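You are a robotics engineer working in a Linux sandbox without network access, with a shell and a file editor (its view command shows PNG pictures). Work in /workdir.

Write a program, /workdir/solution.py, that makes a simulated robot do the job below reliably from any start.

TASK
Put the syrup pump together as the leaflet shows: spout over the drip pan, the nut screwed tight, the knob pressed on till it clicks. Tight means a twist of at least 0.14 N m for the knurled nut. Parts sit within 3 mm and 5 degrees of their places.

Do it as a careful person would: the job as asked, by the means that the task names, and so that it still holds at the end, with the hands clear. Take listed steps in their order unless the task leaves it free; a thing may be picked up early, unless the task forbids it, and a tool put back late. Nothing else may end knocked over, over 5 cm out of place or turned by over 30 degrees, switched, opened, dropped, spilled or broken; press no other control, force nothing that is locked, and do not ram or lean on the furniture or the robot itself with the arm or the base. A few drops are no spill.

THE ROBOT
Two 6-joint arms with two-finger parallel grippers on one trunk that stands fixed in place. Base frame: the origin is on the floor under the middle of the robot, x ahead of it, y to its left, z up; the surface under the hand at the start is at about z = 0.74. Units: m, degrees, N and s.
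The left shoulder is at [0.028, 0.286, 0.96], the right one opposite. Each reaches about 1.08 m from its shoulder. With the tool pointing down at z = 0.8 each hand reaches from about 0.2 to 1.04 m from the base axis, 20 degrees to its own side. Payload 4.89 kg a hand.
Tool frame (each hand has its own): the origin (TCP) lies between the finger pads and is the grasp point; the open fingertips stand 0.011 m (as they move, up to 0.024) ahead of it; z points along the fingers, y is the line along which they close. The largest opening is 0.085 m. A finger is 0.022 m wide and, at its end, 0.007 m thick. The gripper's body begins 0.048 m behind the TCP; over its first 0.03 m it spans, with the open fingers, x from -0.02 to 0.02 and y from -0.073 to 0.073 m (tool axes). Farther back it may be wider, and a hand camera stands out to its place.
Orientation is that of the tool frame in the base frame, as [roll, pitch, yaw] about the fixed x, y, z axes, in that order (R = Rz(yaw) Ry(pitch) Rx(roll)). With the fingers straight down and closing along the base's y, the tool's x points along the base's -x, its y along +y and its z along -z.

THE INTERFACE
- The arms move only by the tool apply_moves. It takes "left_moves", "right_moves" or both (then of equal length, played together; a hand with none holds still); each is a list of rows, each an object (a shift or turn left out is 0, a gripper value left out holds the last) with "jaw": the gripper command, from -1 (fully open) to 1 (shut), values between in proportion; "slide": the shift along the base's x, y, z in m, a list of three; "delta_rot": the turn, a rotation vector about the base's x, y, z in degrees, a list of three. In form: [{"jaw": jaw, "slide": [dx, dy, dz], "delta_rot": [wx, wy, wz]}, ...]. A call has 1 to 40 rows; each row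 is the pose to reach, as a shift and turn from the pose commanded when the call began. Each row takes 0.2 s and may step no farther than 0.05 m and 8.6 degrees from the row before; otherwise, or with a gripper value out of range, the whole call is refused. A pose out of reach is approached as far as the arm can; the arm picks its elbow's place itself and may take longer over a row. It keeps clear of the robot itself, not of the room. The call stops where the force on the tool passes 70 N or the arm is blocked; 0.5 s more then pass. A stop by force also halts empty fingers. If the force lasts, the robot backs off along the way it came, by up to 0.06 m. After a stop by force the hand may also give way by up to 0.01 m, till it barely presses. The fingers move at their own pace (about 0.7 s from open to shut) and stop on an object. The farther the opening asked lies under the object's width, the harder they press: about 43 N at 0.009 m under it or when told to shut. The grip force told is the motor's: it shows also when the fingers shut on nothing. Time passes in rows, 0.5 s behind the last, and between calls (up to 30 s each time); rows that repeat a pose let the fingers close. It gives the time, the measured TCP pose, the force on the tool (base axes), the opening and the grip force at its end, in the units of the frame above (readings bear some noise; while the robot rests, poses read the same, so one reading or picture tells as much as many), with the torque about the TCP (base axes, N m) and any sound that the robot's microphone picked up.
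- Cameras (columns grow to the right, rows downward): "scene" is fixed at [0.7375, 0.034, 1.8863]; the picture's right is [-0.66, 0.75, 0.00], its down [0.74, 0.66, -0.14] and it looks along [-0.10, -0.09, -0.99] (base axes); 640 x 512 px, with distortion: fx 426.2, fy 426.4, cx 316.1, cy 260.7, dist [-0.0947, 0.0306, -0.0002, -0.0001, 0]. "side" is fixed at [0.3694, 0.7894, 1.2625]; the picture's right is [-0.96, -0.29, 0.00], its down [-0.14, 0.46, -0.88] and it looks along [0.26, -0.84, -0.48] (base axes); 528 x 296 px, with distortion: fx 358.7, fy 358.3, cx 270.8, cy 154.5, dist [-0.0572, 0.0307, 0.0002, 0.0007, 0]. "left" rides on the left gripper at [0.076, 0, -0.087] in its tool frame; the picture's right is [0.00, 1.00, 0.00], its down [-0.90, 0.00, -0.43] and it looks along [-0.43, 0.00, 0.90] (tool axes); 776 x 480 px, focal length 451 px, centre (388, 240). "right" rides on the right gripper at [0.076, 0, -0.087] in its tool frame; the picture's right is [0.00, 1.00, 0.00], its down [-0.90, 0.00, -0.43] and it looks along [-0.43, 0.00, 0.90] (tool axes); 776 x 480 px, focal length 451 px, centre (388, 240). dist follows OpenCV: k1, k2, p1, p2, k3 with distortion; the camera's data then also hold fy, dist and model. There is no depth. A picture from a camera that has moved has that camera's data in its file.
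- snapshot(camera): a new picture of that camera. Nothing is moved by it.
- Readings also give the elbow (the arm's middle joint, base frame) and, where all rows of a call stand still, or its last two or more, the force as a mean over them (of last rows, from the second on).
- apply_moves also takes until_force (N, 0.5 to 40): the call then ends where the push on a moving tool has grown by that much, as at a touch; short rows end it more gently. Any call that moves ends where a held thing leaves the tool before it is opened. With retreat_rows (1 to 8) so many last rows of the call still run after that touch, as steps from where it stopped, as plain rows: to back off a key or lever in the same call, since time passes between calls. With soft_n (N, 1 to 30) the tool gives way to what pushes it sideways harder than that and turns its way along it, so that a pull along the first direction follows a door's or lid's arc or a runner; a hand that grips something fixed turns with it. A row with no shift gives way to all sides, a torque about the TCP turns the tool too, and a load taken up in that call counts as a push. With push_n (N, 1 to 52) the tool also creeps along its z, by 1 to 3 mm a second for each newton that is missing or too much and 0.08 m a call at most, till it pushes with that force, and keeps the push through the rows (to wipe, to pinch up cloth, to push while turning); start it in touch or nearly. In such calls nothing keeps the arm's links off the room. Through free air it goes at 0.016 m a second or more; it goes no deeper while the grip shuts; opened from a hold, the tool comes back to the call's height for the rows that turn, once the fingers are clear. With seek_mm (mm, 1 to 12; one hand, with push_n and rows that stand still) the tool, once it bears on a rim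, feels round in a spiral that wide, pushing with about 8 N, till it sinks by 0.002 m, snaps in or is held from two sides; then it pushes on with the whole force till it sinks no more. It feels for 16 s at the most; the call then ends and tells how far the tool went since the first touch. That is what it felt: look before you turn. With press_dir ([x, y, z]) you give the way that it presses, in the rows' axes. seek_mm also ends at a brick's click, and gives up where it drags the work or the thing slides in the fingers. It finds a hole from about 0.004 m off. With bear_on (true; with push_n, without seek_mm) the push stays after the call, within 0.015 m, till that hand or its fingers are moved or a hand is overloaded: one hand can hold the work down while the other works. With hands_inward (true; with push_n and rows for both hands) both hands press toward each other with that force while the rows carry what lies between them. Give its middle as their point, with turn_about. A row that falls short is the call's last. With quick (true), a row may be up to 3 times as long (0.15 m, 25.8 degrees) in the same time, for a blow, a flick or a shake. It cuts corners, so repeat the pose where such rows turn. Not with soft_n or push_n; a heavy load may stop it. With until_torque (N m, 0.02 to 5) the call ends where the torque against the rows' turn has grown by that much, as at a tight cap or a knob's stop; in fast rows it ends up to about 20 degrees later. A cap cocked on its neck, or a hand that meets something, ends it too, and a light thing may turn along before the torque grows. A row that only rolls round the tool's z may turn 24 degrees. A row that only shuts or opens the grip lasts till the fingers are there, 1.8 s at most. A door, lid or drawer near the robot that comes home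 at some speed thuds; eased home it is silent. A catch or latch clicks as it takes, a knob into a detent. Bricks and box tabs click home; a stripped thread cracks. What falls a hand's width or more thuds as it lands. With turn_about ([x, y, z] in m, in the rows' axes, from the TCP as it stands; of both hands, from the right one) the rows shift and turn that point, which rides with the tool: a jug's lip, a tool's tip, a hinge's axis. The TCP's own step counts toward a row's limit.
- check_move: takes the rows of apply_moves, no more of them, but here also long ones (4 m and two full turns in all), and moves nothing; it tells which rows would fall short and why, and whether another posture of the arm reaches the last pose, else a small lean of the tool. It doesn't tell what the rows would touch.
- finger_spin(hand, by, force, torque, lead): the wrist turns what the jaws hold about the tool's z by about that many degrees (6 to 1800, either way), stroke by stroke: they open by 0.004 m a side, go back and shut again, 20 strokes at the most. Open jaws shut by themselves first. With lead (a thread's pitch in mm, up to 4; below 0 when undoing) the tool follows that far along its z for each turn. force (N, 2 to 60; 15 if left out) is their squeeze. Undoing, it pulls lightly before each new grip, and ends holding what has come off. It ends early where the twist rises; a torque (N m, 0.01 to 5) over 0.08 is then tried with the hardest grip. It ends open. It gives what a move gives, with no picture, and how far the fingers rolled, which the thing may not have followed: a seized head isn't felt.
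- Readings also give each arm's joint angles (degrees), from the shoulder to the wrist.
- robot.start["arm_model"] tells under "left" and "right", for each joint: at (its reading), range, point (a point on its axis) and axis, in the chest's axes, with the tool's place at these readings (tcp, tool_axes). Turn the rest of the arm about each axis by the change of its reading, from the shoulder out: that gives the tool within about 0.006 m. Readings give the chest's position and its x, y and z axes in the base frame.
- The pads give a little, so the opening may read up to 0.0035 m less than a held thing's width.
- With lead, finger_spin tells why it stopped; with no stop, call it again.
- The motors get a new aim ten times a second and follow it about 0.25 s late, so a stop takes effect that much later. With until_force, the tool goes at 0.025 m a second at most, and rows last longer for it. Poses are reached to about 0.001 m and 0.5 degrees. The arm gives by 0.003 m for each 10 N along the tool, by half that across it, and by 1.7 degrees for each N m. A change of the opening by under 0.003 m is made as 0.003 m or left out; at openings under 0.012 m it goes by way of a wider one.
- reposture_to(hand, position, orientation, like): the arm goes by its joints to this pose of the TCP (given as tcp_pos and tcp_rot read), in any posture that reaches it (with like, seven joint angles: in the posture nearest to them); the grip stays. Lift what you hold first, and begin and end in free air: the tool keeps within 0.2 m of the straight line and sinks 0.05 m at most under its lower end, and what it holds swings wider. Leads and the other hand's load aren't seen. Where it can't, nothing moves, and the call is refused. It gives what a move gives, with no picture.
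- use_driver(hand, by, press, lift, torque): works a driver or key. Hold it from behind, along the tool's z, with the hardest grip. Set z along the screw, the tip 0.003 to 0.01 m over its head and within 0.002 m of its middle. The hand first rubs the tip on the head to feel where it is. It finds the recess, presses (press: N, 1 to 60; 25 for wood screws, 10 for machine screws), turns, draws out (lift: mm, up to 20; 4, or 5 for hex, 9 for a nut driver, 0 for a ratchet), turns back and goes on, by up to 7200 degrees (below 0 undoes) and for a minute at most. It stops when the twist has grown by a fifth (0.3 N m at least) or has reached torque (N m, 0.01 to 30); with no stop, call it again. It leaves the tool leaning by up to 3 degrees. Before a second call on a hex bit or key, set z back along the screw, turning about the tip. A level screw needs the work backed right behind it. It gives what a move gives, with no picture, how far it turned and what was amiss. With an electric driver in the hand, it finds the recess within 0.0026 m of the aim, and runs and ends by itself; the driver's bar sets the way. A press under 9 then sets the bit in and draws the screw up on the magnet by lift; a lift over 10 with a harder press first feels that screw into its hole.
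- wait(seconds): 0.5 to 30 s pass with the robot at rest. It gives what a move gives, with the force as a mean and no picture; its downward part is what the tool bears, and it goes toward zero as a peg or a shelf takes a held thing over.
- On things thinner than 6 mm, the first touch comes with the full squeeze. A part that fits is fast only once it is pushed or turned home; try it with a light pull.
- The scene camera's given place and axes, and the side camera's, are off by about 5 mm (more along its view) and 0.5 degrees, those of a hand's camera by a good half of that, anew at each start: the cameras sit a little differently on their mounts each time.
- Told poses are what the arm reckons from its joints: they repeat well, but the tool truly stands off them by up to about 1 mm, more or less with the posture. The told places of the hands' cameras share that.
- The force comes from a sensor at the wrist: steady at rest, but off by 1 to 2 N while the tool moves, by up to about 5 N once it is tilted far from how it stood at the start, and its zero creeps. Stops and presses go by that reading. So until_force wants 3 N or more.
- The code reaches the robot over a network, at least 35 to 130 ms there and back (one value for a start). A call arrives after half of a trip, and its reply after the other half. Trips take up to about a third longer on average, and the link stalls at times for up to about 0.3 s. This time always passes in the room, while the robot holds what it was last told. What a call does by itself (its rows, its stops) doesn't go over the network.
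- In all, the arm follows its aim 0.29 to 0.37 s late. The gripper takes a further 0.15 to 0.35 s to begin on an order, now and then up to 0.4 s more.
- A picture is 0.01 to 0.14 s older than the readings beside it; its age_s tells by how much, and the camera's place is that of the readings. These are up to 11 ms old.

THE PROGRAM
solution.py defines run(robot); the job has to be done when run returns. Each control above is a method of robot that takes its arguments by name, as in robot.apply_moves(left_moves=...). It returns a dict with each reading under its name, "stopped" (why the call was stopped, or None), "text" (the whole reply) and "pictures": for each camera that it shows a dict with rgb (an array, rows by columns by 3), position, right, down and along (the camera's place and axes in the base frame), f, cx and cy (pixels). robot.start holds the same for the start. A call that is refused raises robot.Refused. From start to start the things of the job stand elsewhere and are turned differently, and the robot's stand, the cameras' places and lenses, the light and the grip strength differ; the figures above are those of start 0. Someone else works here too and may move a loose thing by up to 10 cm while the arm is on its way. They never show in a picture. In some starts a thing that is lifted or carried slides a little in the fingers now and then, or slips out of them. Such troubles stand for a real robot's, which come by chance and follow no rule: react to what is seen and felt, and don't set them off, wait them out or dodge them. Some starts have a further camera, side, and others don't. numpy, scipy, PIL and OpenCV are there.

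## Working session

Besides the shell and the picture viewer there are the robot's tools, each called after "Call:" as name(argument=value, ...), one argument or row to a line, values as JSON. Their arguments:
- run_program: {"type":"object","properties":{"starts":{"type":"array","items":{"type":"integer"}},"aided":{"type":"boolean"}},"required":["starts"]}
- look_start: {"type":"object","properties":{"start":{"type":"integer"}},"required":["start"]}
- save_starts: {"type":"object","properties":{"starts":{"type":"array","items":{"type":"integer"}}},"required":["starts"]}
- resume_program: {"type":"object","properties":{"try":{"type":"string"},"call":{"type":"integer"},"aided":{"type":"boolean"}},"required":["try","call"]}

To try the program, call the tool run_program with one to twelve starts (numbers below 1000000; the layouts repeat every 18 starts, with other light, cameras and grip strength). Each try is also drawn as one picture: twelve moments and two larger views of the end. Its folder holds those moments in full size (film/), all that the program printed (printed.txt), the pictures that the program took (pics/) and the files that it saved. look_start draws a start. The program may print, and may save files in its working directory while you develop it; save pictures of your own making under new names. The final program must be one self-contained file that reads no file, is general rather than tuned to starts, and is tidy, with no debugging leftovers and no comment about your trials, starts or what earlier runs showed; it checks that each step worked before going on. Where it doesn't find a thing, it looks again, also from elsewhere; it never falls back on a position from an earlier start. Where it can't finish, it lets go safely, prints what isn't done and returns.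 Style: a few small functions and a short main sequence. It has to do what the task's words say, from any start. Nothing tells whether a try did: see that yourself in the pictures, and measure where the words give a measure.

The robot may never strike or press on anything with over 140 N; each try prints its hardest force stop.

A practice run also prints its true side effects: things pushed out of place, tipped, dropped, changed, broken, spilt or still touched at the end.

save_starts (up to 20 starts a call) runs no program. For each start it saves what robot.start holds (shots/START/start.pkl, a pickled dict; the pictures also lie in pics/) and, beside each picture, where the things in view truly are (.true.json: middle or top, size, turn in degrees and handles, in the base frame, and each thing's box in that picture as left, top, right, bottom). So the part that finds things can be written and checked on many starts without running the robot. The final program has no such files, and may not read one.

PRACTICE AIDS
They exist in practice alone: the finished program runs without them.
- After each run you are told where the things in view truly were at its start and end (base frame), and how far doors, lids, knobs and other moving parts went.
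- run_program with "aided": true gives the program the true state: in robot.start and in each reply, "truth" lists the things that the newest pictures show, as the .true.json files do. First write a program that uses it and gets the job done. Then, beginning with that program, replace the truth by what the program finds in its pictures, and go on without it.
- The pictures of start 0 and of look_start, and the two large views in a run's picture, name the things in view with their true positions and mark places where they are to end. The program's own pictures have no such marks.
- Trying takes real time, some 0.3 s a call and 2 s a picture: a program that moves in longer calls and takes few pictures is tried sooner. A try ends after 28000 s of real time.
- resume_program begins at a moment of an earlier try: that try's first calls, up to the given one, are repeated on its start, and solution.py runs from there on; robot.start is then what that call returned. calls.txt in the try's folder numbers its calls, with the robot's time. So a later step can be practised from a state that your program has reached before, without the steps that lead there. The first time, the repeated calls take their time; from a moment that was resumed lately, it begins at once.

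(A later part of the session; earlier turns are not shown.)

```bash
cd /workdir && wc -l src/*.py && cat src/p1*.py src/p2*.py
```

```text
  186 src/p1_geo.py
  319 src/p2_see.py
  242 src/p3_arm.py
  146 src/p4_plan.py
  197 src/p5_bench.py
  246 src/p6_work.py
 1336 total
"""Puts the syrup pump together: jar, pump body, plunger, nut and knob, in the leaflet's order.

Things are found by laying models of them over the pictures. Poses are 4 x 4 matrices in the
base frame, in metres and degrees; the models' measures are written in millimetres.
"""
from collections import namedtuple
from contextlib import contextmanager, suppress
from functools import lru_cache
from itertools import chain, islice, product

import cv2
import numpy as np
from numpy.lib.stride_tricks import sliding_window_view
from numpy.linalg import inv, norm
from scipy.ndimage import maximum_filter1d
from scipy.spatial import KDTree
from scipy.spatial.distance import cdist
from scipy.spatial.transform import Rotation

MM = 0.001
TABLE = 0.74
X, Y, Z = np.eye(3)
PLAIN, BRIGHT, BLACK, RED, GOLD, BLUE = range(-1, 5)


# ---------------------------------------------------------------- geometry

def frame(at=(0, 0, 0), turn=(0, 0, 0)):
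    pose = np.eye(4)
    pose[:3, :3], pose[:3, 3] = cv2.Rodrigues(np.radians(turn, dtype=float))[0], at
    return pose


def put(pose, points):
    return points @ pose[:3, :3].T + pose[:3, 3]


def put_each(poses, points):
    return points @ poses[:, :3, :3].transpose(0, 2, 1) + poses[:, None, :3, 3]


def raised(pose, height):
    return frame(Z * height) @ pose


def unit(vectors):
    return vectors / (norm(vectors, axis=-1, keepdims=True) + 1e-12)


def turn_of(pose):
    return Rotation.from_matrix(pose[:3, :3]).as_rotvec(degrees=True)


def line(a, b, radius=0, step=2.5):
    """Samples of an edge: point, direction and, for a cylinder's side, its signed radius."""
    count = int(norm(b - a) / step) + 1
    points = a + np.outer(np.arange(count) + 0.5, b - a) / count
    return np.c_[points, np.tile([*unit(b - a), radius], (count, 1))]


def ring(radius, z, step=2.5):
    angle = np.linspace(0, 2 * np.pi, int(6.3 * radius / step) + 2, endpoint=False)
    cos, sin, zero = np.cos(angle), np.sin(angle), 0 * angle
    return np.c_[cos * radius, sin * radius, zero + z, -sin, cos, zero, zero]


def corners(half):
    return np.array([(-1, -1, 1), (1, -1, 1), (1, 1, 1), (-1, 1, 1)]) * half


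def cage(top, foot):
    return [*map(line, top, foot), *(line(rim[i - 1], rim[i]) for rim in (top, foot) for i in range(4))]


Solid = namedtuple("Solid", "pose half round bore colour edges skin")


def box(x, y, z, colour=PLAIN, bore=(0, 0, 0), lean=0, step=10):
    """A box from its widths or ranges; the bore (width, length, depth) is cut into its top."""
    low, high = np.array([(-s / 2, s / 2) if np.isscalar(s) else s for s in (x, y, z)]).T
    half = abs(high - low) / 2
    edges = cage(corners(half), corners(half * (1, 1, -1)))
    if bore[2]:
        mouth = corners((bore[0] / 2, bore[1] / 2, half[2]))
        edges += cage(mouth, mouth - Z * bore[2])
    grid = np.array(list(product(*[np.linspace(-1, 1, int(2 * h / step) + 2) for h in half])))
    skin = grid[abs(grid).max(1) == 1] * half
    skin = skin[(skin[:, 2] < half[2]) | (2 * abs(skin) >= bore)[:, :2].any(1)]
    pose = frame(turn=X * lean) @ frame((low + high) / 2 * MM)
    return Solid(pose, half, False, bore, colour, np.vstack(edges), skin)


def rod(a, b, diameter, colour=PLAIN, bore=(0, 0), rims=(-1, 1), step=8):
    """A cylinder between two points or heights; the bore (diameter, depth) is at its end."""
    a, b = [Z * end if np.isscalar(end) else np.array(end) for end in (a, b)]
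    radius, half = diameter / 2, norm(b - a) / 2
    edges = [line(-Z * half, Z * half, side * radius) for side in (-1, 1)]
    edges += [ring(radius, end * half) for end in rims]
    if bore[1]:
        edges.append(ring(bore[0] / 2, half))
    skin = [ring(radius, z, step) for z in np.linspace(-half, half, int(2 * half / step) + 2)]
    skin += [ring((radius + bore[0] / 2) / 2, z, step) for z in (-half, half)]
    pose = frame((a + b) / 2 * MM, X * np.degrees(np.arctan2((a - b)[1], (b - a)[2])))
    return Solid(pose, (radius, radius, half), True, (bore[0], *bore), colour,
                 np.vstack(edges), np.vstack(skin)[:, :3])


def tube(bends, diameter, colour):
    return [rod((0, *a), (0, *b), diameter, colour, rims=()) for a, b in zip(bends, bends[1:])]


class Shape:
    """A rigid model made of boxes and cylinders, for seeing a thing and for keeping off it."""

    def __init__(self, *solids):
        self.back = inv([s.pose for s in solids])
        self.half = np.array([s.half for s in solids])[:, None] * MM
        self.round = np.array([s.round for s in solids])[:, None]
        self.bore = np.array([s.bore for s in solids])[:, None] * MM * (0.5, 0.5, 1)
        self.edges = np.vstack([np.c_[put(s.pose, s.edges[:, :3] * MM), s.edges[:, 3:6]
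                                      @ s.pose[:3, :3].T, s.edges[:, 6] * MM] for s in solids])
        self.skin = np.vstack([put(s.pose, s.skin * MM) for s in solids])
        self.colours = np.concatenate([[s.colour] * len(s.skin) for s in solids])
        self.middle = (self.skin.min(0) + self.skin.max(0)) / 2
        self.radius = norm(self.skin - self.middle, axis=1).max()

    def distance(self, local, half):
        x, y, z = (abs(local) - half).T
        x = np.where(self.round.T, np.hypot(*local.T[:2]) - half.T[0], x)
        over = np.array([x, np.where(self.round.T, -1, y), z])
        return norm(np.maximum(over, 0), axis=0) + np.minimum(over.max(0), 0)

    def gap(self, points):
        """The least distance from the points to the surface, below zero inside."""
        local = put_each(self.back, points)
        return np.maximum(self.distance(local, self.half),
                          -self.distance(local - self.half * Z, self.bore)).min()

    def span(self, start, ray, half):
        """Where rays enter and leave each solid."""
        first, second = (-half - start) / ray, (half - start) / ray
        a, b = (ray[..., :2] ** 2).sum(2), (start * ray)[..., :2].sum(2)
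        c = (start[..., :2] ** 2).sum(2) - half[..., 0] ** 2
        root = np.where(self.round, np.sqrt(np.maximum(b * b - a * c, 0)), np.inf)
        return (np.maximum(np.minimum(first, second).max(2), (-b - root) / a),
                np.minimum(np.maximum(first, second).min(2), (-b + root) / a))

    def hides(self, points, eye, margin=-0.2 * MM):
        start = put_each(self.back, points)
        ray = put_each(self.back, eye[None]) - start + 1e-12
        enter, leave = np.clip(self.span(start, ray, self.half + margin), 0, 1)
        opens, closes = self.span(start - self.half * Z, ray, self.bore - margin)
        return ((leave > enter) & ((enter < opens) | (leave > closes))).any(0)

    def outline(self, eye, most=600):
        """Points and directions of the edges that show from the eye."""
        edges = self.edges[::len(self.edges) // most + 1]
        points, along, radius = edges[:, :3], edges[:, 3:6], edges[:, 6:]
        across = np.cross(along, eye - points)
        lean = np.minimum(abs(radius) / (norm(across, axis=1, keepdims=True) + 1e-9), 1)
        points = (points + radius * unit(across) * np.sqrt(1 - lean ** 2)
                  + abs(radius) * lean * np.cross(unit(across), along))
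        shown = ~self.hides(points, eye)
        return points[shown], along[shown]


SHAPES = {
    "leaflet": Shape(box(420, (-1, 0), (0, 305), BRIGHT, lean=30, step=40)),
    "housing": Shape(box(98.5, 142.5, (0, 89.5), bore=(57.2, 101.2, 70)),
                     box(95, (74, 141), (0, 9.6), BLACK)),
    "stand": Shape(box(139, 118, (0, 7.5), BLACK), box((-64.5, -57), 108, (7.5, 99), BLACK),
                   box((-5.5, 2), 108, (7.5, 99), BLACK),
                   rod((47.7, 0, 7.5), (47.7, 0, 29), 34, BLACK, (24, 22), [1])),
    "jar": Shape(box(56, 100, (0, 100), BRIGHT, bore=(50.6, 94.6, 97.3))),
    "body": Shape(box(58.4, 103.3, (0, 3)), box(48, 92, (-6, 0)),
                  rod((0, -20, -84.4), (0, -20, 44.7), 26.8, BRIGHT, bore=(22, 65)),
                  *tube([(-7, -75.7), (28, -75.7), (34, -69.7), (34, 36.2), (40, 42.2),
                         (101.6, 42.2), (107.6, 36.2), (107.6, 20)], 8, BRIGHT)),
    "plunger": Shape(rod(0, 2.2, 15.6, BLUE, rims=()), rod(2.2, 17, 19.2, BLUE),
                     rod(17, 50, 17, rims=()), rod(50, 55, 19.3, BLUE),
                     rod(55, 113.7, 12), rod(113.7, 115, 8.9, rims=[1])),
    "nut": Shape(rod(16.5, 0, 37.5, GOLD, (27.5, 12), [1]),
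                 rod(16.5, 18, 35.2, GOLD, (12.7, 2), [1])),
    "knob": Shape(rod(13, 0, 23, RED, bore=(12.5, 12)), rod(13, 22, 39.3, RED),
                  rod(22, 27, 22, RED, rims=())),
}


# ---------------------------------------------------------------- seeing

WORKTOP = np.array([(x, y, TABLE) for x in np.arange(0.22, 1.15, 0.01)
                    for y in np.arange(-0.78, 0.78, 0.01)])
LIKELY, FAINT = 0.47, 0.33  # shares of a model's edges that a picture bears out
Match = namedtuple("Match", "score share colour pose")


class View:
    """One picture with its camera's pose and the shapes known to stand in front."""

    def __init__(self, picture, mount=np.eye(4)):
        self.rgb, self.screens = picture["rgb"], []
        self.pose = np.eye(4)
        self.pose[:3] = np.transpose([picture[k] for k in ("right", "down", "along", "position")])
        self.pose = self.pose @ mount
        self.focal = np.array([picture["f"], picture.get("fy", picture["f"])])
        self.centre = np.array([picture["cx"], picture["cy"]]) - 0.5
        self.bend = picture.get("dist", (0, 0))[:2]
        self.tone = cv2.GaussianBlur(np.log(self.rgb.astype(np.float32) + 40), (0, 0), 0.7)
        middle = WORKTOP[(norm(WORKTOP - WORKTOP.mean(0), axis=1) < 0.5) & self.shows(WORKTOP)]
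        samples = np.vstack([self.sample(self.tone, middle), *self.tone[::60, ::60]])
        self.tint = self.tone - np.median(samples, axis=0)
        red, green, blue = self.tint.transpose(2, 0, 1)
        warm, yellow = red - green, green - blue
        shades = [np.minimum(green, blue) - 0.15, -0.45 - np.maximum(red, blue),
                  warm - np.maximum(yellow, 0) - 0.2, yellow - 0.2, blue - red - 0.2]
        self.trust = np.ones_like(red)
        self.colours = np.clip(np.array(shades) / 0.15, 0, 1)

    def pixels(self, points):
        seen = put(inv(self.pose), points)
        flat = seen[..., :2] / np.maximum(seen[..., 2:], MM)
        r2 = np.minimum((flat ** 2).sum(-1, keepdims=True), 2)
        return flat * (1 + self.bend[0] * r2 + self.bend[1] * r2 ** 2) * self.focal + self.centre

    def point(self, pixel, height):
        flat = bent = (pixel - self.centre) / self.focal
        for _ in range(8):
            flat = bent / (1 + self.bend[0] * (flat @ flat) + self.bend[1] * (flat @ flat) ** 2)
        ray = self.pose[:3, :3] @ [*flat, 1]
        return self.pose[:3, 3] + ray * (height - self.pose[2, 3]) / ray[2]

    def sample(self, image, points):
        columns, rows = self.pixels(points).round().astype(int).T
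        return image[rows.clip(0, image.shape[0] - 1), columns.clip(0, image.shape[1] - 1)]

    def table(self):
        """The part of the picture that the table takes up, with all that stands on it."""
        red, green, blue = cv2.blur(self.tint, (5, 5)).transpose(2, 0, 1)
        bare = np.uint8((abs(green) < 0.25) & (abs(red - blue) < 0.07))
        bare = cv2.morphologyEx(bare, cv2.MORPH_OPEN, np.ones((9, 9)))
        _, labels, sizes, _ = cv2.connectedComponentsWithStats(bare)
        hull = cv2.convexHull(cv2.findNonZero(np.uint8(labels == np.argmax([0, *sizes[1:, 4]]))))
        return cv2.erode(cv2.fillConvexPoly(0 * bare, hull, 1), np.ones((7, 7)))

    def beside(self, shape, pose):
        """The part of the picture that a thing leaves free."""
        hull = cv2.convexHull(np.int32(self.pixels(put(pose, shape.skin))))
        free = cv2.fillConvexPoly(np.ones(self.rgb.shape[:2], np.float32), hull, 0)
        return cv2.erode(free, np.ones((7, 7)))

    def shows(self, points, screens=()):
        pixels = self.pixels(points)
        shown = ((pixels > 3) & (pixels + 4 < self.rgb.shape[1::-1])).all(1)
        for shape, pose, margin in [*self.screens, *screens]:
            shown &= ~shape.hides(put(inv(pose), points), put(inv(pose), self.pose[:3, 3]), margin)
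        return shown

    def outline(self, shape, pose, screens=(), most=600):
        """The edges in view: their model points, pixels and normals in the picture."""
        eye = put(inv(pose), self.pose[:3, 3])
        points, along = shape.outline(eye, most)
        pixels, ahead = self.pixels(put(pose, np.array([points, points + along * 1e-4])))
        cells = np.round(pixels / max(2, 1.5 * MM * self.focal[0] / norm(eye))) @ (1, 10000)
        kept = np.unique(cells, return_index=True)[1]
        kept = kept[self.shows(put(pose, points[kept]), screens)]
        return points[kept], pixels[kept], unit(ahead - pixels)[kept, ::-1] * (1, -1)

    def patches(self, shape, pose, screens=(), most=100):
        """The coloured surface in view: its model points and the colours expected there."""
        chosen = np.flatnonzero(shape.colours != PLAIN)
        chosen = chosen[::len(chosen) // most + 1]
        points = shape.skin[chosen]
        shown = ~shape.hides(points, put(inv(pose), self.pose[:3, 3]))
        shown &= self.shows(put(pose, points), screens)
        return points[shown], shape.colours[chosen][shown]

    def marks(self, shape, pose, screens=()):
        """All that should show of a shape: model points, the map for each, and their weights."""
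        edges, _, normals = self.outline(shape, pose, screens, most=250)
        ways = np.round(np.arctan2(normals[:, 1], normals[:, 0]) * 8 / np.pi).astype(int) % 8
        patches, colours = self.patches(shape, pose, screens)
        counts = np.array([len(edges), len(patches)])
        return np.r_[edges, patches], np.r_[5 + ways, colours], np.repeat((1, 0.3) / (counts + 20), counts)

    def edges_near(self, pixels, normals, reach):
        """How far along each normal the picture has an edge, and how clear that edge is."""
        steps = np.arange(-int(2 * reach) - 2, int(2 * reach) + 3)
        across = pixels[:, None] + normals[:, None] * steps[:, None]
        along = normals[:, None, ::-1] * (1, -1)
        tones = sum(cv2.remap(self.tone, np.float32(across + k * along), None, cv2.INTER_LINEAR,
                              borderMode=cv2.BORDER_REPLICATE) for k in (-1.5, 0, 1.5)) / 3
        slope = norm(tones[:, 2:] - tones[:, :-2], axis=2)
        a, b, c = slope[:, :-2], slope[:, 1:-1], slope[:, 2:]
        offset = steps[2:-2] + np.clip((a - c) / 2 / np.minimum(a - 2 * b + c, -1e-6), -0.5, 0.5)
        weight = (b >= np.maximum(a, c)) * b * b / (b * b + 0.01)
        weight = weight * np.exp(-0.5 * (offset / reach) ** 2)
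        best = np.arange(len(pixels)), weight.argmax(1)
        return offset[best], weight[best]

    def maps(self, shape, spot):
        """A scale that suits a shape, and so shrunk, maps of five colours and eight edge directions."""
        scale = min(1.0, norm(spot - self.pose[:3, 3]) / self.focal[0] / (shape.radius / 25))

        def shrunk(image):
            return cv2.resize(image, None, fx=scale, fy=scale, interpolation=cv2.INTER_AREA)
        rows, columns = np.gradient(shrunk(self.tone), axis=(0, 1))
        power = (rows ** 2 + columns ** 2).sum(2) + 1e-9
        edges = [(((np.cos(a) * columns + np.sin(a) * rows) ** 2).sum(2) / power) ** 3
                 * power / (power + 0.01) for a in np.arange(8) * np.pi / 8]
        edges = edges - np.mean(edges, axis=0) / 2
        return scale, np.float32([*map(shrunk, self.colours), *edges]) * shrunk(self.trust)


def displaced(guess, pivot, away):
    return pivot @ frame(away[:3] * MM, away[3:]) @ inv(pivot) @ guess


def fit(views, shape, guess, slack, reaches, screens=(), pivot=None, start=np.zeros(6)):
    """Draws a pose onto the edges in the views.

    slack: how far the guess may be off, in mm along and in degrees about the pivot's axes.
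    reaches: how many pixels away edges are sought, round by round.
    """
    pivot = frame(put(guess, shape.middle)) if pivot is None else pivot

    def posed(away):
        return displaced(guess, pivot, away * slack)

    away = start
    for reach in reaches:
        pose, nudged = posed(away), [posed(away + nudge) for nudge in np.eye(6) / 100]
        normal, pull = np.eye(6), -away
        for view in views:
            points, pixels, normals = view.outline(shape, pose, screens)
            if len(points):
                offset, weight = view.edges_near(pixels, normals, reach)
                weight = weight / (1 + (2 * offset / reach) ** 2) / (3 * reach)
                slopes = (([view.pixels(put(p, points)) for p in nudged] - pixels) * normals).sum(2) * 100
                normal, pull = normal + slopes * weight @ slopes.T, pull + slopes @ (weight * offset)
        away = away + np.linalg.solve(normal + np.eye(6), pull)
    return judge(views, shape, posed(away), screens, away @ away)


def judge(views, shape, pose, screens=(), doubt=0):
    """How well the views bear a pose out: by all that it explains, and by its share of edges."""
    edges, trust, colours = [0.0] * 10, [1.0] * 10, [0.0]
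    for view in views:
        points, pixels, normals = view.outline(shape, pose, screens)
        if len(points):
            edges.extend(view.edges_near(pixels, normals, 1.2)[1])
            trust.extend(view.sample(view.trust, put(pose, points)))
        points, expected = view.patches(shape, pose, screens)
        columns, rows = view.pixels(put(pose, points)).round().astype(int).T
        colours.extend(view.colours[expected, rows, columns])
    score = np.mean(np.multiply(edges, trust)) + np.mean(colours) / 5 - 0.3 - doubt / 300
    return Match(score * len(edges) ** 0.5, np.mean(edges), np.mean(colours), pose)


def best_of(matches):
    return max(matches, key=lambda match: match.score)


def refit(views, shape, guess, slack, screens=(), pivot=None):
    """The best of the fits that start at the guess and at the likeliest poses round it."""
    pivot = frame(put(guess, shape.middle)) if pivot is None else pivot
    starts, scores = np.random.default_rng(0).normal(size=(2000, 6)), np.zeros(2000)
    poses = np.array([displaced(guess, pivot, start * slack) for start in starts])
    for view in views:
        scale, maps = view.maps(shape, pivot[:3, 3])
        points, channels, weights = view.marks(shape, guess, screens)
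        cells = ((view.pixels(put_each(poses, points)) + 0.5) * scale).astype(int)
        columns, rows = cells.clip(0, np.subtract(maps.shape[:0:-1], 1)).T
        scores += weights @ maps[channels[:, None], rows, columns]
    return best_of(fit(views, shape, guess, slack, (8, 6, 4, 3, 2, 1.5, 1, 1), screens, pivot, start)
                   for start in [np.zeros(6), *starts[scores.argsort()[-12:]]])


def resting(shape, turn, spot):
    pose = frame(spot - put(turn, shape.middle)) @ turn
    return raised(pose, spot[2] - put(pose, shape.skin)[:, 2].min())


def search(view, shape, spot, tried, radius):
    """Slides the shape, turned each way, round a spot in the picture; the best poses first."""
    scale, maps = view.maps(shape, spot)
    reach = int(radius / norm(spot - view.pose[:3, 3]) * view.focal[0] * scale)
    maps = np.pad(maps, [(0, 0), (reach, reach + 2), (reach, reach + 2)])
    windows, found = sliding_window_view(maps, (2 * reach + 1,) * 2, (1, 2)), []
    for pose in (resting(shape, turn, spot) for turn in tried):
        points, channels, weights = view.marks(shape, pose)
        columns, rows = ((view.pixels(put(pose, points)) + 0.5) * scale).astype(int).T
        score = np.tensordot(np.float32(weights), windows[channels, rows, columns], 1)
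        middle = put(pose, shape.middle)
        peak = np.array(np.unravel_index(score.argmax(), score.shape))[::-1] - reach
        place = view.point(view.pixels(middle) + peak / scale, middle[2])
        found.append((score.max(), frame(place - middle) @ pose))
    return [pose for _, pose in sorted(found, key=lambda f: -f[0])]


def turns(headings, tilts=(0,), spins=(0,)):
    return [frame(turn=Z * heading) @ frame(turn=Y * tilt) @ frame(turn=Z * spin)
            for heading, tilt, spin in product(headings, tilts, spins) if tilt % 180 or not spin]


ANY_TURN = [turn for tilt in range(0, 181, 15) for turn in turns(
    range(0, 360, 15), [tilt], np.arange(0, 360, 360 / (1 + round(23 * np.sin(np.radians(tilt))))))]
LEVEL, LOOSE = (10, 10, 1, 0.2, 0.2, 5), (8, 8, 8, 8, 8, 8)
Look = namedtuple("Look", "colour sure slack turns")  # sure: a score that only the thing reaches
LOOKS = {
    "leaflet": Look(BRIGHT, 9, LEVEL, turns(range(54, 127, 3))),
    "housing": Look(BLACK, 8, (10, 10, 1, 0.02, 0.02, 5), turns(range(45, 136, 5))),
    "stand": Look(BLACK, 5.5, LEVEL, turns(range(0, 360, 6))),
    "jar": Look(BRIGHT, 10, LEVEL, turns(range(0, 360, 8), (0, 90, 180), (0, 90))),
    "body": Look(BRIGHT, 7, LOOSE, turns(range(0, 360, 10), (0, 79), (0, 180))
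                 + turns(range(0, 360, 10), [70], [90])),
    "plunger": Look(BLUE, 5.5, LOOSE, turns(range(0, 360, 10), (3, 91))),
    "nut": Look(GOLD, 6, LEVEL, turns([0], (0, 180)) + turns(range(0, 360, 20), [90])),
    "knob": Look(RED, 6, LEVEL, turns([0], (0, 180)) + turns(range(0, 360, 20), [58])),
}


def without(things, *names):
    return {name: pose for name, pose in things.items() if name not in names}


def screens_of(things):
    return [(SHAPES[name], pose, -MM) for name, pose in things.items()]


def gap(points, things, radius=0):
    """The room between balls round the points and the things."""
    least = 1
    for name, pose in things.items():
        shape = SHAPES[name]
        near = cdist(points, [put(pose, shape.middle)])[:, 0] < shape.radius + radius + 0.05
        if near.any():
            least = min(least, shape.gap(put(inv(pose), points[near])) - radius)
    return least


def spots(view, name, things):
    """The places on the table that have most of a thing's colour, other things left aside."""
    shape, level = SHAPES[name], WORKTOP + Z * max(SHAPES[name].middle[2], 0.02)
    colour = view.colours[LOOKS[name].colour] * view.table()
    for other, pose in things.items():
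        if other in ("leaflet", "housing") or LOOKS[other].colour == LOOKS[name].colour:
            colour *= 0.03 * (other != "leaflet") + view.beside(SHAPES[other], pose)
    size = shape.radius * view.focal[0] / (view.pose[2, 3] - TABLE)
    amount = view.sample(cv2.GaussianBlur(colour, (0, 0), size / 4), level) * view.shows(level)
    found = []
    while len(found) < 4 and amount.max() > 0.002:
        found.append(WORKTOP[amount.argmax()])
        amount[norm(WORKTOP - found[-1], axis=1) < min(shape.radius, 0.1) + 0.02] = 0
    return found


def under(name, pose):
    return np.array([*put(pose, SHAPES[name].middle)[:2], TABLE])


def identify(views, name, spot, things, look, radius, reaches, count):
    """The best match for a thing near a spot, among poses that the other things leave room for."""
    shape, matches = SHAPES[name], [Match(0, 0, 0, frame(spot))]
    for view in views:
        if "leaflet" in things:
            view.trust = 0.5 + view.beside(SHAPES["leaflet"], things["leaflet"]) / 2
        rough = (pose for pose in search(view, shape, spot, look.turns, radius)
                 if gap(put(pose, shape.skin), things) > -0.02)
        matches += [fit(views, shape, pose, look.slack, reaches, screens_of(things))
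                    for pose in islice(rough, count)]
    return best_of(matches)


def guesses(view, name, things):
    """Where a picture from far off may show a thing, the likeliest first."""
    found, reaches = [], (3, 2, 1.5, 1)
    for spot in spots(view, name, things):
        radius = min(SHAPES[name].radius, 0.12) + 0.02
        rough = identify([view], name, spot, things, LOOKS[name], radius, reaches, 3)
        fine = identify([view], name, under(name, rough.pose), things, LOOKS[name], 0.02, reaches, 6)
        found.append(best_of([rough, fine]))
    found.sort(key=lambda match: -match.score - 4 * min(match.colour, 0.4))
    return [match.pose for match in found if match.score > 0]


def recognise(views, name, spot, things):
    """A thing in close views: lying as it usually does, or else leaning or on top of something."""
    usual, matches = LOOKS[name], []
    perched, leaning = usual._replace(slack=LOOSE), usual._replace(slack=LOOSE, turns=ANY_TURN)
    for look, height in [(usual, 0), (leaning, 0), *product([perched], (0.02, 0.06, 0.09, 0.125)),
                         (leaning, 0.04), (leaning, 0.08)]:
        rough = identify(views, name, spot + Z * height, things, look, 0.07, (12, 9, 6, 4, 3, 2, 1), 15)
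        level, free = [refit(views, SHAPES[name], rough.pose, np.minimum(slack, 3), screens_of(things))
                       for slack in (look.slack, LOOSE)]
        matches.append(free if free.score > 1.15 * level.score else level)
        if best_of(matches).score > usual.sure:
            break
    return best_of(matches)


def openness(views, jar):
    """How unevenly the jar's top is lit: little if it is closed, middling if no view faces it."""
    mouth = put(jar, np.mgrid[-20:21:4, -42:43:4, 100:101].T[0] * MM)
    facing = [view for view in views if unit(view.pose[:3, 3] - mouth.mean((0, 1))) @ jar[:3, 2] > 0.25]
    return min([view.sample(view.tone[..., 1], mouth).std(1).mean() for view in facing], default=0.075)
```

```bash
cd /workdir && cat src/p3*.py src/p4*.py
```

```text
# ---------------------------------------------------------------- the arms

DOWN = frame(turn=Y * 180)
STAND_OFF = frame(-Z * 0.06)
CAMERA = frame((0.0755, 0, -0.0867), -Y * 25.52) @ frame(turn=Z * 90)
LIMITS = np.array([(-100, 62), (-60, 105), (14, 158), (-60, 265), (20, 160), (-168, 168)]).T
PADS = Shape(*[box((10.9, 11), (44.43 * s, 49.39 * s), (-26.1, 7.83)) for s in (-1, 1)])
SHOULDERS = Shape(box((-200, 270), 1200, (850, 1050), step=500))
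SPARE = 12  # mm by which the fingers open wider than what they take
GIVE = (0.3, 0.3, 0.45)  # mm by which the arm yields to each newton
Load = namedtuple("Load", "name pose origin")


class Mishap(Exception):
    """A step went wrong, and has to be tried afresh."""


class Dropped(Mishap):
    """A part has slipped out of the fingers."""


def fingertip(width):
    """How far the fingertips stand ahead of the TCP at an opening, both in mm."""
    return np.sqrt(57.15 ** 2 - (width / 2 - 5.4) ** 2) - 32.4


@lru_cache(None)
def hand_shape(width, whole=True):
    tip, half = fingertip(max(width - SPARE, 0)), width / 2
    fingers = [box(x, (side * half, side * (half + y)), (tip - back, tip - front), step=7)
               for x, y, back, front in ((22, 7, 38, 0), (22, 13, 38, 6), (30, 31, 62, 38))
               for side in (-1, 1)]
    palm = [box(39, 126 + width / 4, (-92, -48), step=9), rod(-220, -90, 78, step=20),
            box((-58, 95), 34, (-120, -82), step=9)]
    return Shape(*fingers, *(palm if whole else []))


def mount_error(view, tool):
    """How a hand's camera truly sits, from the light strips on the pads of the open fingers."""
    rims = [((y, z), (y + 1.6 * way, z)) for y, way in ((45.2, -1), (48.6, 1)) for z in range(-24, 4, 3)]
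    rims += [((y, -25.1), (y, -27.1)) for y in np.linspace(45.5, 48.5, 10)]
    pairs = np.array([[(11, y * side, z) for y, z in pair] for pair in rims for side in (-1, 1)])
    shifts = np.mgrid[-8:8:0.7, -8:8:0.7, -12:12:0.7].reshape(3, -1).T
    tones = view.sample(view.tone[..., 1], put(tool, (pairs + shifts[:, None, None]) * MM))
    guess = tool @ frame(shifts[np.minimum(tones[0] - tones[1], 0.8).mean(0).argmax()] * MM)
    seen = fit([view], PADS, guess, (1, 1, 1, 0.05, 0.05, 0.05), (3, 2, 1.5, 1, 1)).pose
    return inv(view.pose) @ tool @ inv(seen) @ view.pose


class Arm:
    """One arm: where it can go, how it gets there and what its camera sees."""

    def __init__(self, robot, name):
        self.robot, self.name, self.side = robot, name, 1 if name == "right" else -1
        self.reply, self.width, self.load, self.heard, self.tare = robot.start, 85, None, "", 0
        self.mount = mount_error(View(robot.start["pictures"][name]), self.pose)
        self.home = frame((0.3, -0.65 * self.side, 1.12), -Z * 30 * self.side) @ DOWN

    def links(self, q):
        """The frames of the shoulder, the elbow, the three wrist joints and the tool."""
        s = self.side
        frames = [frame((0.06, -0.42 * s, 0.96), Z * s * q[0]) @ frame(Y * s * 0.007, Y * q[1])]
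        for link in (frame(Z * 0.425, Y * q[2]), frame(Z * 0.392, -Y * q[3]),
                     frame(Y * s * 0.127, X * s * (90 - q[4])), frame(X * 0.1) @ DOWN,
                     frame(Z * 0.2421, Z * s * q[5])):
            frames.append(frames[-1] @ link)
        return np.array(frames)

    def joints(self, pose):
        """The joint angles for a pose; one out of reach is drawn in toward the shoulder."""
        s, (x, y, z, tcp) = self.side, pose[:3].T
        wrist = tcp - 0.2421 * z - (0.06, -0.42 * s, 0.96)
        heading = np.arctan2(wrist[1], wrist[0]) - s * np.arcsin(min(1, 0.134 / norm(wrist[:2])))
        out, across = frame(turn=Z * np.degrees(heading))[:3, :2].T
        link = unit(np.cross(z, across))
        far, high = (wrist - 0.1 * link) @ out, (wrist - 0.1 * link)[2]
        far = min(far, np.sqrt(max(0.811 ** 2 - high ** 2, 0)))
        elbow = np.arccos(np.clip((far ** 2 + high ** 2 - 0.334289) / 0.3332, -1, 1))
        lift = np.arctan2(far, high) - np.arctan2(np.sin(elbow), 0.425 / 0.392 + np.cos(elbow))
        return np.degrees([s * heading, lift, elbow, lift + elbow + np.arctan2(link[2], link @ out),
                           np.arccos(s * across @ z), s * np.arctan2(link @ y, -link @ x)])

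    def clearance(self, q, things, width, load=None):
        frames = self.links(q)
        points = [hand_shape(width).skin] + ([put(load.pose, SHAPES[load.name].skin)] if load else [])
        limbs = np.vstack(np.linspace(frames[1:4, :3, 3], frames[2:5, :3, 3], 8))
        points = put(frames[-1], np.vstack(points))
        over_table = min(points[:, 2].min(), limbs[:, 2].min() - 0.08) - TABLE
        return min(gap(points, things), gap(limbs, things, 0.065), 4 * over_table)

    def stretch(self, pose):
        """A cost that grows toward the joints' limits, endless where the pose is out of reach."""
        q = self.joints(pose)
        room = np.minimum(q - LIMITS[0], LIMITS[1] - q)
        return np.inf if room.min() < 0 else (np.maximum(1 - room / 25, 0) ** 2).sum()

    def strain(self, poses, things, width):
        """The cost of the worst of some poses, by reach and by the room left round the hand."""
        cost, room = 0, 1
        for pose in poses:
            cost = max(cost, self.stretch(pose))
            room = min(room, self.clearance(self.joints(pose), things, width)) if cost < np.inf else 0
            if room < 2.5 * MM:
                return np.inf
        return cost + (8 * MM / room) ** 2

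    def route(self, goal, things):
        """Joint paths up, across and down, well clear of the things; a load is carried low."""
        def at_level(tool, level):
            return self.joints(raised(tool, level - tool[2, 3]))

        def lowest(tool):
            floor = low if self.load else max(low, tool[2, 3])
            blocked = (level for level in np.arange(floor, 1.25, 0.02)[::-1]
                       if self.clearance(at_level(tool, level), things, self.width, self.load) < 0.03)
            return next(blocked, floor - 0.02) + 0.02

        far = norm((goal - self.pose)[:2, 3]) > 0.25
        low = TABLE + 0.2 if far and not self.load else min(self.pose[2, 3], goal[2, 3])
        first, last = self.joints(self.pose), self.joints(goal)
        tools = [self.links(q)[-1] for q in np.linspace(first, last, int(abs(last - first).max() / 2.5) + 2)]
        levels = maximum_filter1d([lowest(tool) for tool in tools], 3)
        up, down = [[at_level(tools[end], level) for level in np.linspace(tools[end][2, 3], levels[end], 9)]
                    for end in (0, -1)]
        return up, list(map(at_level, tools, levels)), down[::-1]

    def read(self, what):
        return np.array(self.reply[f"{self.name}_{what}"])

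    @property
    def pose(self):
        turn = Rotation.from_euler("xyz", self.read("tcp_rot"), degrees=True)
        return frame(self.read("tcp_pos"), turn.as_rotvec(degrees=True))

    @property
    def held(self):
        return self.pose @ self.load.pose

    def holding(self, place, height):
        """The tool's pose that has the load so many mm over a place."""
        return raised(place @ inv(self.load.pose), height * MM)

    @property
    def wrench(self):
        return np.r_[self.read("ft_force"), self.read("moment")] - self.tare

    def send(self, rows, **options):
        """Plays rows; tells whether a touch ended them, and objects if the load has gone."""
        self.reply = self.robot.apply_moves(**{f"{self.name}_moves": rows}, **options)
        self.heard += str(self.reply.get("heard", ""))
        gone = "left the tool" in str(self.reply["stopped"]) or self.read("gripper_width") < self.width * MM / 2
        if self.load and gone:
            name = self.load.name
            self.open(self.width + SPARE)
            raise Dropped(f"the {name} left the fingers")
        return bool(self.reply["stopped"])

    def follow(self, poses, **options):
        for first in range(0, len(poses), 20):
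            now = self.pose
            rows = [{"slide": (p - now)[:3, 3].tolist(), "delta_rot": turn_of(p @ inv(now)).tolist()}
                    for p in poses[first:first + 20]]
            if self.send(rows, **options):
                return True
        return False

    def shift(self, goal, step=0.012, **options):
        """Goes straight to a pose; tells whether something stopped the hand."""
        now = self.pose
        way, turn = (goal - now)[:3, 3], turn_of(inv(now) @ goal)
        count = int(max(norm(way) / step, norm(turn) / 5)) + 1
        return self.follow([frame(way * t) @ now @ frame(turn=turn * t)
                            for t in np.arange(1, count + 1) / count], **options)

    def travel(self, goal, things):
        poses, step = [], 0.03 if self.load else 0.042
        for leg in self.route(goal, things):
            tools = [self.links(q)[-1] for q in leg]
            rows = np.cumsum([0] + [max(norm((b - a)[:3, 3]) / step, norm(turn_of(inv(a) @ b)) / 7.5)
                                    for a, b in zip(tools, tools[1:])])
            marks = np.linspace(0, rows[-1], int(rows[-1] + 0.95) + 1)[1:]
            path = np.transpose([np.interp(marks, rows, angles) for angles in np.transpose(leg)])
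            poses += [self.links(q)[-1] for q in [*path, *path[-1:]]]
        if self.follow(poses):
            raise Mishap(f"the {self.name} arm was stopped: {self.reply['stopped']}")

    def poise(self, goal):
        """Comes down to a pose in short moves, each making good the last one's error."""
        for height in (4, 2, 0):
            self.shift(raised(goal, height * MM))
        self.tare, self.heard = self.tare + self.wrench, ""

    def press(self, floor, most):
        """Presses down in steps, giving way sideways, to a height, a lasting force or a click."""
        heights = [np.inf] * 4
        while self.pose[2, 3] > floor[2, 3] and heights[-1] <= heights[-4] - 0.3 * MM and not self.clicked():
            force, twist = self.wrench[:3], self.wrench[5]
            slide = np.clip((force - Z * most) * GIVE, (-1, -1, -2), 1) * MM
            self.send([{"slide": slide.tolist(), "delta_rot": [0, 0, np.clip(3 * twist, -1, 1)]}])
            if force[2] > 0.7 * most:
                heights.append(self.pose[2, 3])
        self.send([{"slide": [0, 0, max(self.wrench[2] - 2, 0) * GIVE[2] * MM]}])

    def clicked(self):
        return "snap" in self.heard or "click" in self.heard

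    def shut(self):
        """Shuts the fingers and tells how many mm they stay apart."""
        self.send([{"jaw": 1}])
        return self.read("gripper_width") / MM

    def open(self, width):
        self.load, self.width = None, width
        self.send([{"jaw": 1 - 2 * width / 85}])

    def let_go(self):
        self.open(self.width + SPARE if self.load else self.width)
        self.shift(self.pose @ STAND_OFF)

    def look(self):
        self.reply = self.robot.wait(seconds=0.5)
        view = View(self.robot.snapshot(camera=self.name)["pictures"][self.name], self.mount)
        view.screens.append((hand_shape(self.width, whole=False), self.pose, 1.5 * MM))
        return view

    def check_load(self, things):
        """Sees how the part sits between the pads, and tells how many mm it has slid along them."""
        name, guess, pivot = self.load.name, self.held, self.pose @ frame(Z * 0.01)
        pivot[:3, 0] = unit(np.cross(pivot[:3, 1], guess[:3, 2]))
        pivot[:3, 2] = np.cross(pivot[:3, 0], pivot[:3, 1])
        view, spin = self.look(), 4 if name == "body" else 0.3
        slides = (1.5, 6) if self.width > 5 else [1]  # too little shows of a jar held by its rim
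        fits = [refit([view], SHAPES[name], guess, (slid, 0.3, slid, 0.3, 2 * slid, spin),
                      screens_of(things), pivot) for slid in slides]
        seen = fits[-1] if fits[-1].score > fits[0].score + 0.8 else fits[0]
        if seen.share < FAINT:
            self.load = self.load._replace(origin=None)
            raise Mishap(f"the {name} sits askew in the fingers")
        self.load = self.load._replace(pose=inv(self.pose) @ seen.pose)
        return norm((seen.pose - guess)[:3, 3]) / MM


# ---------------------------------------------------------------- choosing grips and viewpoints

ALL_ROUND, FINE_ROUND = range(0, 360, 30), range(0, 360, 15)
LEANS = (0, -15, 15, -30, 30, -50, 50)
PITCHES = [-8, 8, *range(-180, 180, 15)]
HANDY = 0.55  # m ahead of the robot, where the hands turn most freely
ROOMY = 50  # mm, the opening with which the fingers go round a part in the pump
# Where the pads may take a part: its width there, the point, the ways round, a cost.
HOLDS = {
    "jar": [*[(56, (0, y, z), (90, 270), abs(y) / 38 + (91 - z) / 82)
              for y in (0, -38, 38) for z in (91, 50, 9)],
            *[(3, (x, y, 90 + abs(x)), (0, 180), 4 + abs(x) / 3) for x in (0, -9, 9) for y in (-48.5, 48.5)],
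            *[(3, (x, 0, 90), (90, 270), 3) for x in (-26.5, 26.5)]],
    "body": [(27, (0, -20, z), FINE_ROUND, cost) for z, cost in ((25, 0), (32, 1), (-30, 0), (-60, 1))],
    "plunger": [(width, (0, 0, z), FINE_ROUND, cost)
                for width, z, cost in ((12, 97, 0), (12, 84, 0.5), (12, 104, 1), (19, 12, 3), (19, 52, 3))],
    "nut": [(37, (0, 0, z), ALL_ROUND, 0) for z in (13.5, 4.5)],
    "knob": [(39, (0, 0, 17.5), ALL_ROUND, 0)],
}
RESTS = {
    "jar": turns(range(0, 180, 30), (0, 180)) + turns(ALL_ROUND, [90], (0, 90)),
    "body": turns(ALL_ROUND, [79], (0, 180)),
    "plunger": turns(ALL_ROUND, [90]),
    "nut": turns([0], (0, 180)) + turns(ALL_ROUND, [90]),
    "knob": turns([0], (0, 180)) + turns(ALL_ROUND, (58, 80)),
}
Plan = namedtuple("Plan", "cost arm width grip goal")
NO_PLAN = Plan(np.inf, None, None, None, None)


def cheapest(options):
    return sorted(options, key=lambda option: option[0])


def grip_at(point, roll, pitch, width, bite=11):
    """The tool's pose with the fingertips so many mm beyond a point."""
    return (frame(np.multiply(point, MM), Z * roll) @ frame(turn=Y * pitch) @ DOWN
            @ frame(Z * (bite - fingertip(width)) * MM))


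@lru_cache(None)
def grips(name):
    """The grips in which only the pads touch the part: cost, width and the tool's pose on it."""
    found = []
    for width, point, rolls, cost in HOLDS[name]:
        skin = hand_shape(width + SPARE).skin
        swept = np.vstack([skin, skin[skin[:, 2] > -0.04] - Z * 0.03])
        for roll, pitch, bite in product(rolls, PITCHES, (11, 6, 1)):
            grip = grip_at(point, roll, pitch, width, bite)
            if SHAPES[name].gap(put(grip, swept)) > 4 * MM:
                hidden = hand_shape(width, False).hides(put(inv(grip), SHAPES[name].skin), CAMERA[:3, 3])
                found.append((cost + min(abs(pitch) / 30, 2) + (11 - bite) / 3 + 4 * hidden.mean(), width, grip))
    return found


def swept(tool, rise):
    """The poses that the hand passes in coming to a grip and in lifting from it."""
    return [tool, tool @ frame(-Z * 0.025), tool @ STAND_OFF, raised(tool, rise / 2), raised(tool, rise)]


def slant(tool):
    """A cost for a hand that does not point straight down."""
    return 10 * (1 + tool[2, 2]) ** 3 if tool[2, 2] < -0.25 else np.inf


def plan_move(arms, name, things, goals, rise):
    """The best arm and grip for carrying a part to one of some goals, each given with a cost."""
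    pose, others, best = things[name], without(things, name), NO_PLAN

    @lru_cache(None)
    def strain(arm, width, rise, *tool):
        return arm.strain(swept(np.reshape(tool, (4, 4)), rise), others, width + SPARE)

    options = [(cost + slant(pose @ grip), width, grip) for cost, width, grip in grips(name)]
    options = [(cost + extra + slant(goal @ grip), width, grip, goal)
               for cost, width, grip in options if cost < np.inf for extra, goal in goals]
    for cost, width, grip, goal in cheapest(options):
        if cost >= best.cost:
            break
        for arm in arms:
            total = cost + strain(arm, width, 0.05, *(pose @ grip).round(5).flat)
            if total < best.cost:
                total += strain(arm, width, rise, *(goal @ grip).round(5).flat)
                best = cheapest([best, Plan(total, arm, width, grip, goal)])[0]
    return best


def shoves(skin, others):
    """Ways of pushing a part, along or off the nearest thing: cost, the tool's first pose, its shift."""
    nearest = others[min(others, key=lambda other: gap(skin, {other: others[other]}, 0.1))]
    for turn, far in product(turns(FINE_ROUND), (0.06, 0.11, 0.16)):
        lane = frame([*skin.mean(0)[:2], skin[:, 2].min() + 7 * MM], turn_of(nearest @ turn))
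        way, behind = lane[:3, 0] * far, put(inv(lane), skin)[:, 0].min() - 0.02
        if gap(np.vstack(np.linspace(skin, skin + way, 12)) + Z * 5 * MM, others) > -3 * MM:
            room = min(gap(skin + way + Z * 0.02, others, 0.05), 0.02)
            cost = 10 * far + 20 * abs(lane[0, 3] + way[0] - HANDY) - 200 * room
            for aside, roll, pitch, spin in product((0, -6, 6), LEANS, LEANS, range(0, 360, 90)):
                tool = lane @ frame((behind, aside * MM, 0), (roll, pitch, 0)) @ grip_at(0, spin, 0, 0, 0)
                yield cost + 10 * slant(tool) + abs(aside) / 3 + (spin % 180 == 0), tool, way


def plan_shove(arms, name, things):
    """The best arm, with its first and last pose, for pushing a part into the open."""
    skin, others = put(things[name], SHAPES[name].skin), without(things, name)
    for (_, tool, way), arm in product(cheapest(shoves(skin, others)), arms):
        lane = (frame(way * share) @ tool for share in np.linspace(1, 0, 7))
        if arm.strain(lane, others, 0) < np.inf and arm.strain(swept(tool, 0), things, 0) < np.inf:
            return arm, tool, frame(way) @ tool
    raise Mishap(f"no hand gets at the {name}")


def plan_strokes(arms, place, things):
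    """The best arm and the longest run of grips for working round an upright axis, clockwise."""
    options = [(np.inf, None, [])]
    for arm, pitch in product(arms, (0, -8, 8, -16, 16, -25, 25)):
        run = []
        for roll in range(720, 0, -8):
            tool = place @ grip_at((0, 0, 0), roll, pitch, ROOMY - SPARE)
            if run and abs(arm.joints(tool) - arm.joints(run[-1])).max() > 30:
                run = []
            run = [*run, tool] if arm.strain([tool, raised(tool, 0.01)], things, ROOMY) < 1.5 else []
            if len(run) > 8:
                options.append((100 / len(run) + arm.stretch(run[len(run) // 2]) + abs(pitch) / 10, arm, run))
    cost, arm, run = cheapest(options)[0]
    if cost == np.inf:
        raise Mishap("no hand gets at the top of the pump")
    return arm, run


def viewpoints(arms, name, things, side):
    """Arm and pose for each of two views of a thing, rather from one side; none if it is out of reach."""
    shape, pose, options = SHAPES[name], things[name], [(np.inf, [])]
    edges, screens = put(pose, shape.edges[::5, :3]), screens_of(without(things, name))
    for arm, heading, lean, distance in product(arms, ALL_ROUND, (0, 20, 35), (0.2, 0.27, 0.36)):
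        camera = frame(put(pose, shape.middle), Z * heading) @ frame(turn=-Y * lean) @ DOWN @ CAMERA
        tool = camera @ frame((0, 0.02, -distance - shape.radius)) @ inv(CAMERA)
        pair = [tool @ frame(Y * side) for side in (-0.08, 0.08)]
        cost = max(map(arm.stretch, pair)) + distance * 5 + lean / 100 + 5 * camera[:3, 2] @ side
        if cost < np.inf and min(arm.clearance(arm.joints(p), things, 85) for p in pair) > 0.04:
            hidden = sum(s.hides(put(inv(at), edges), put(inv(at) @ p, CAMERA[:3, 3])).mean()
                         for s, at, _ in screens for p in pair)
            way = abs(arm.joints(tool) - arm.joints(arm.pose)).max()
            options.append((cost + 3 * hidden + way / 150, [(arm, p) for p in pair]))
    return cheapest(options)[0][1]
```

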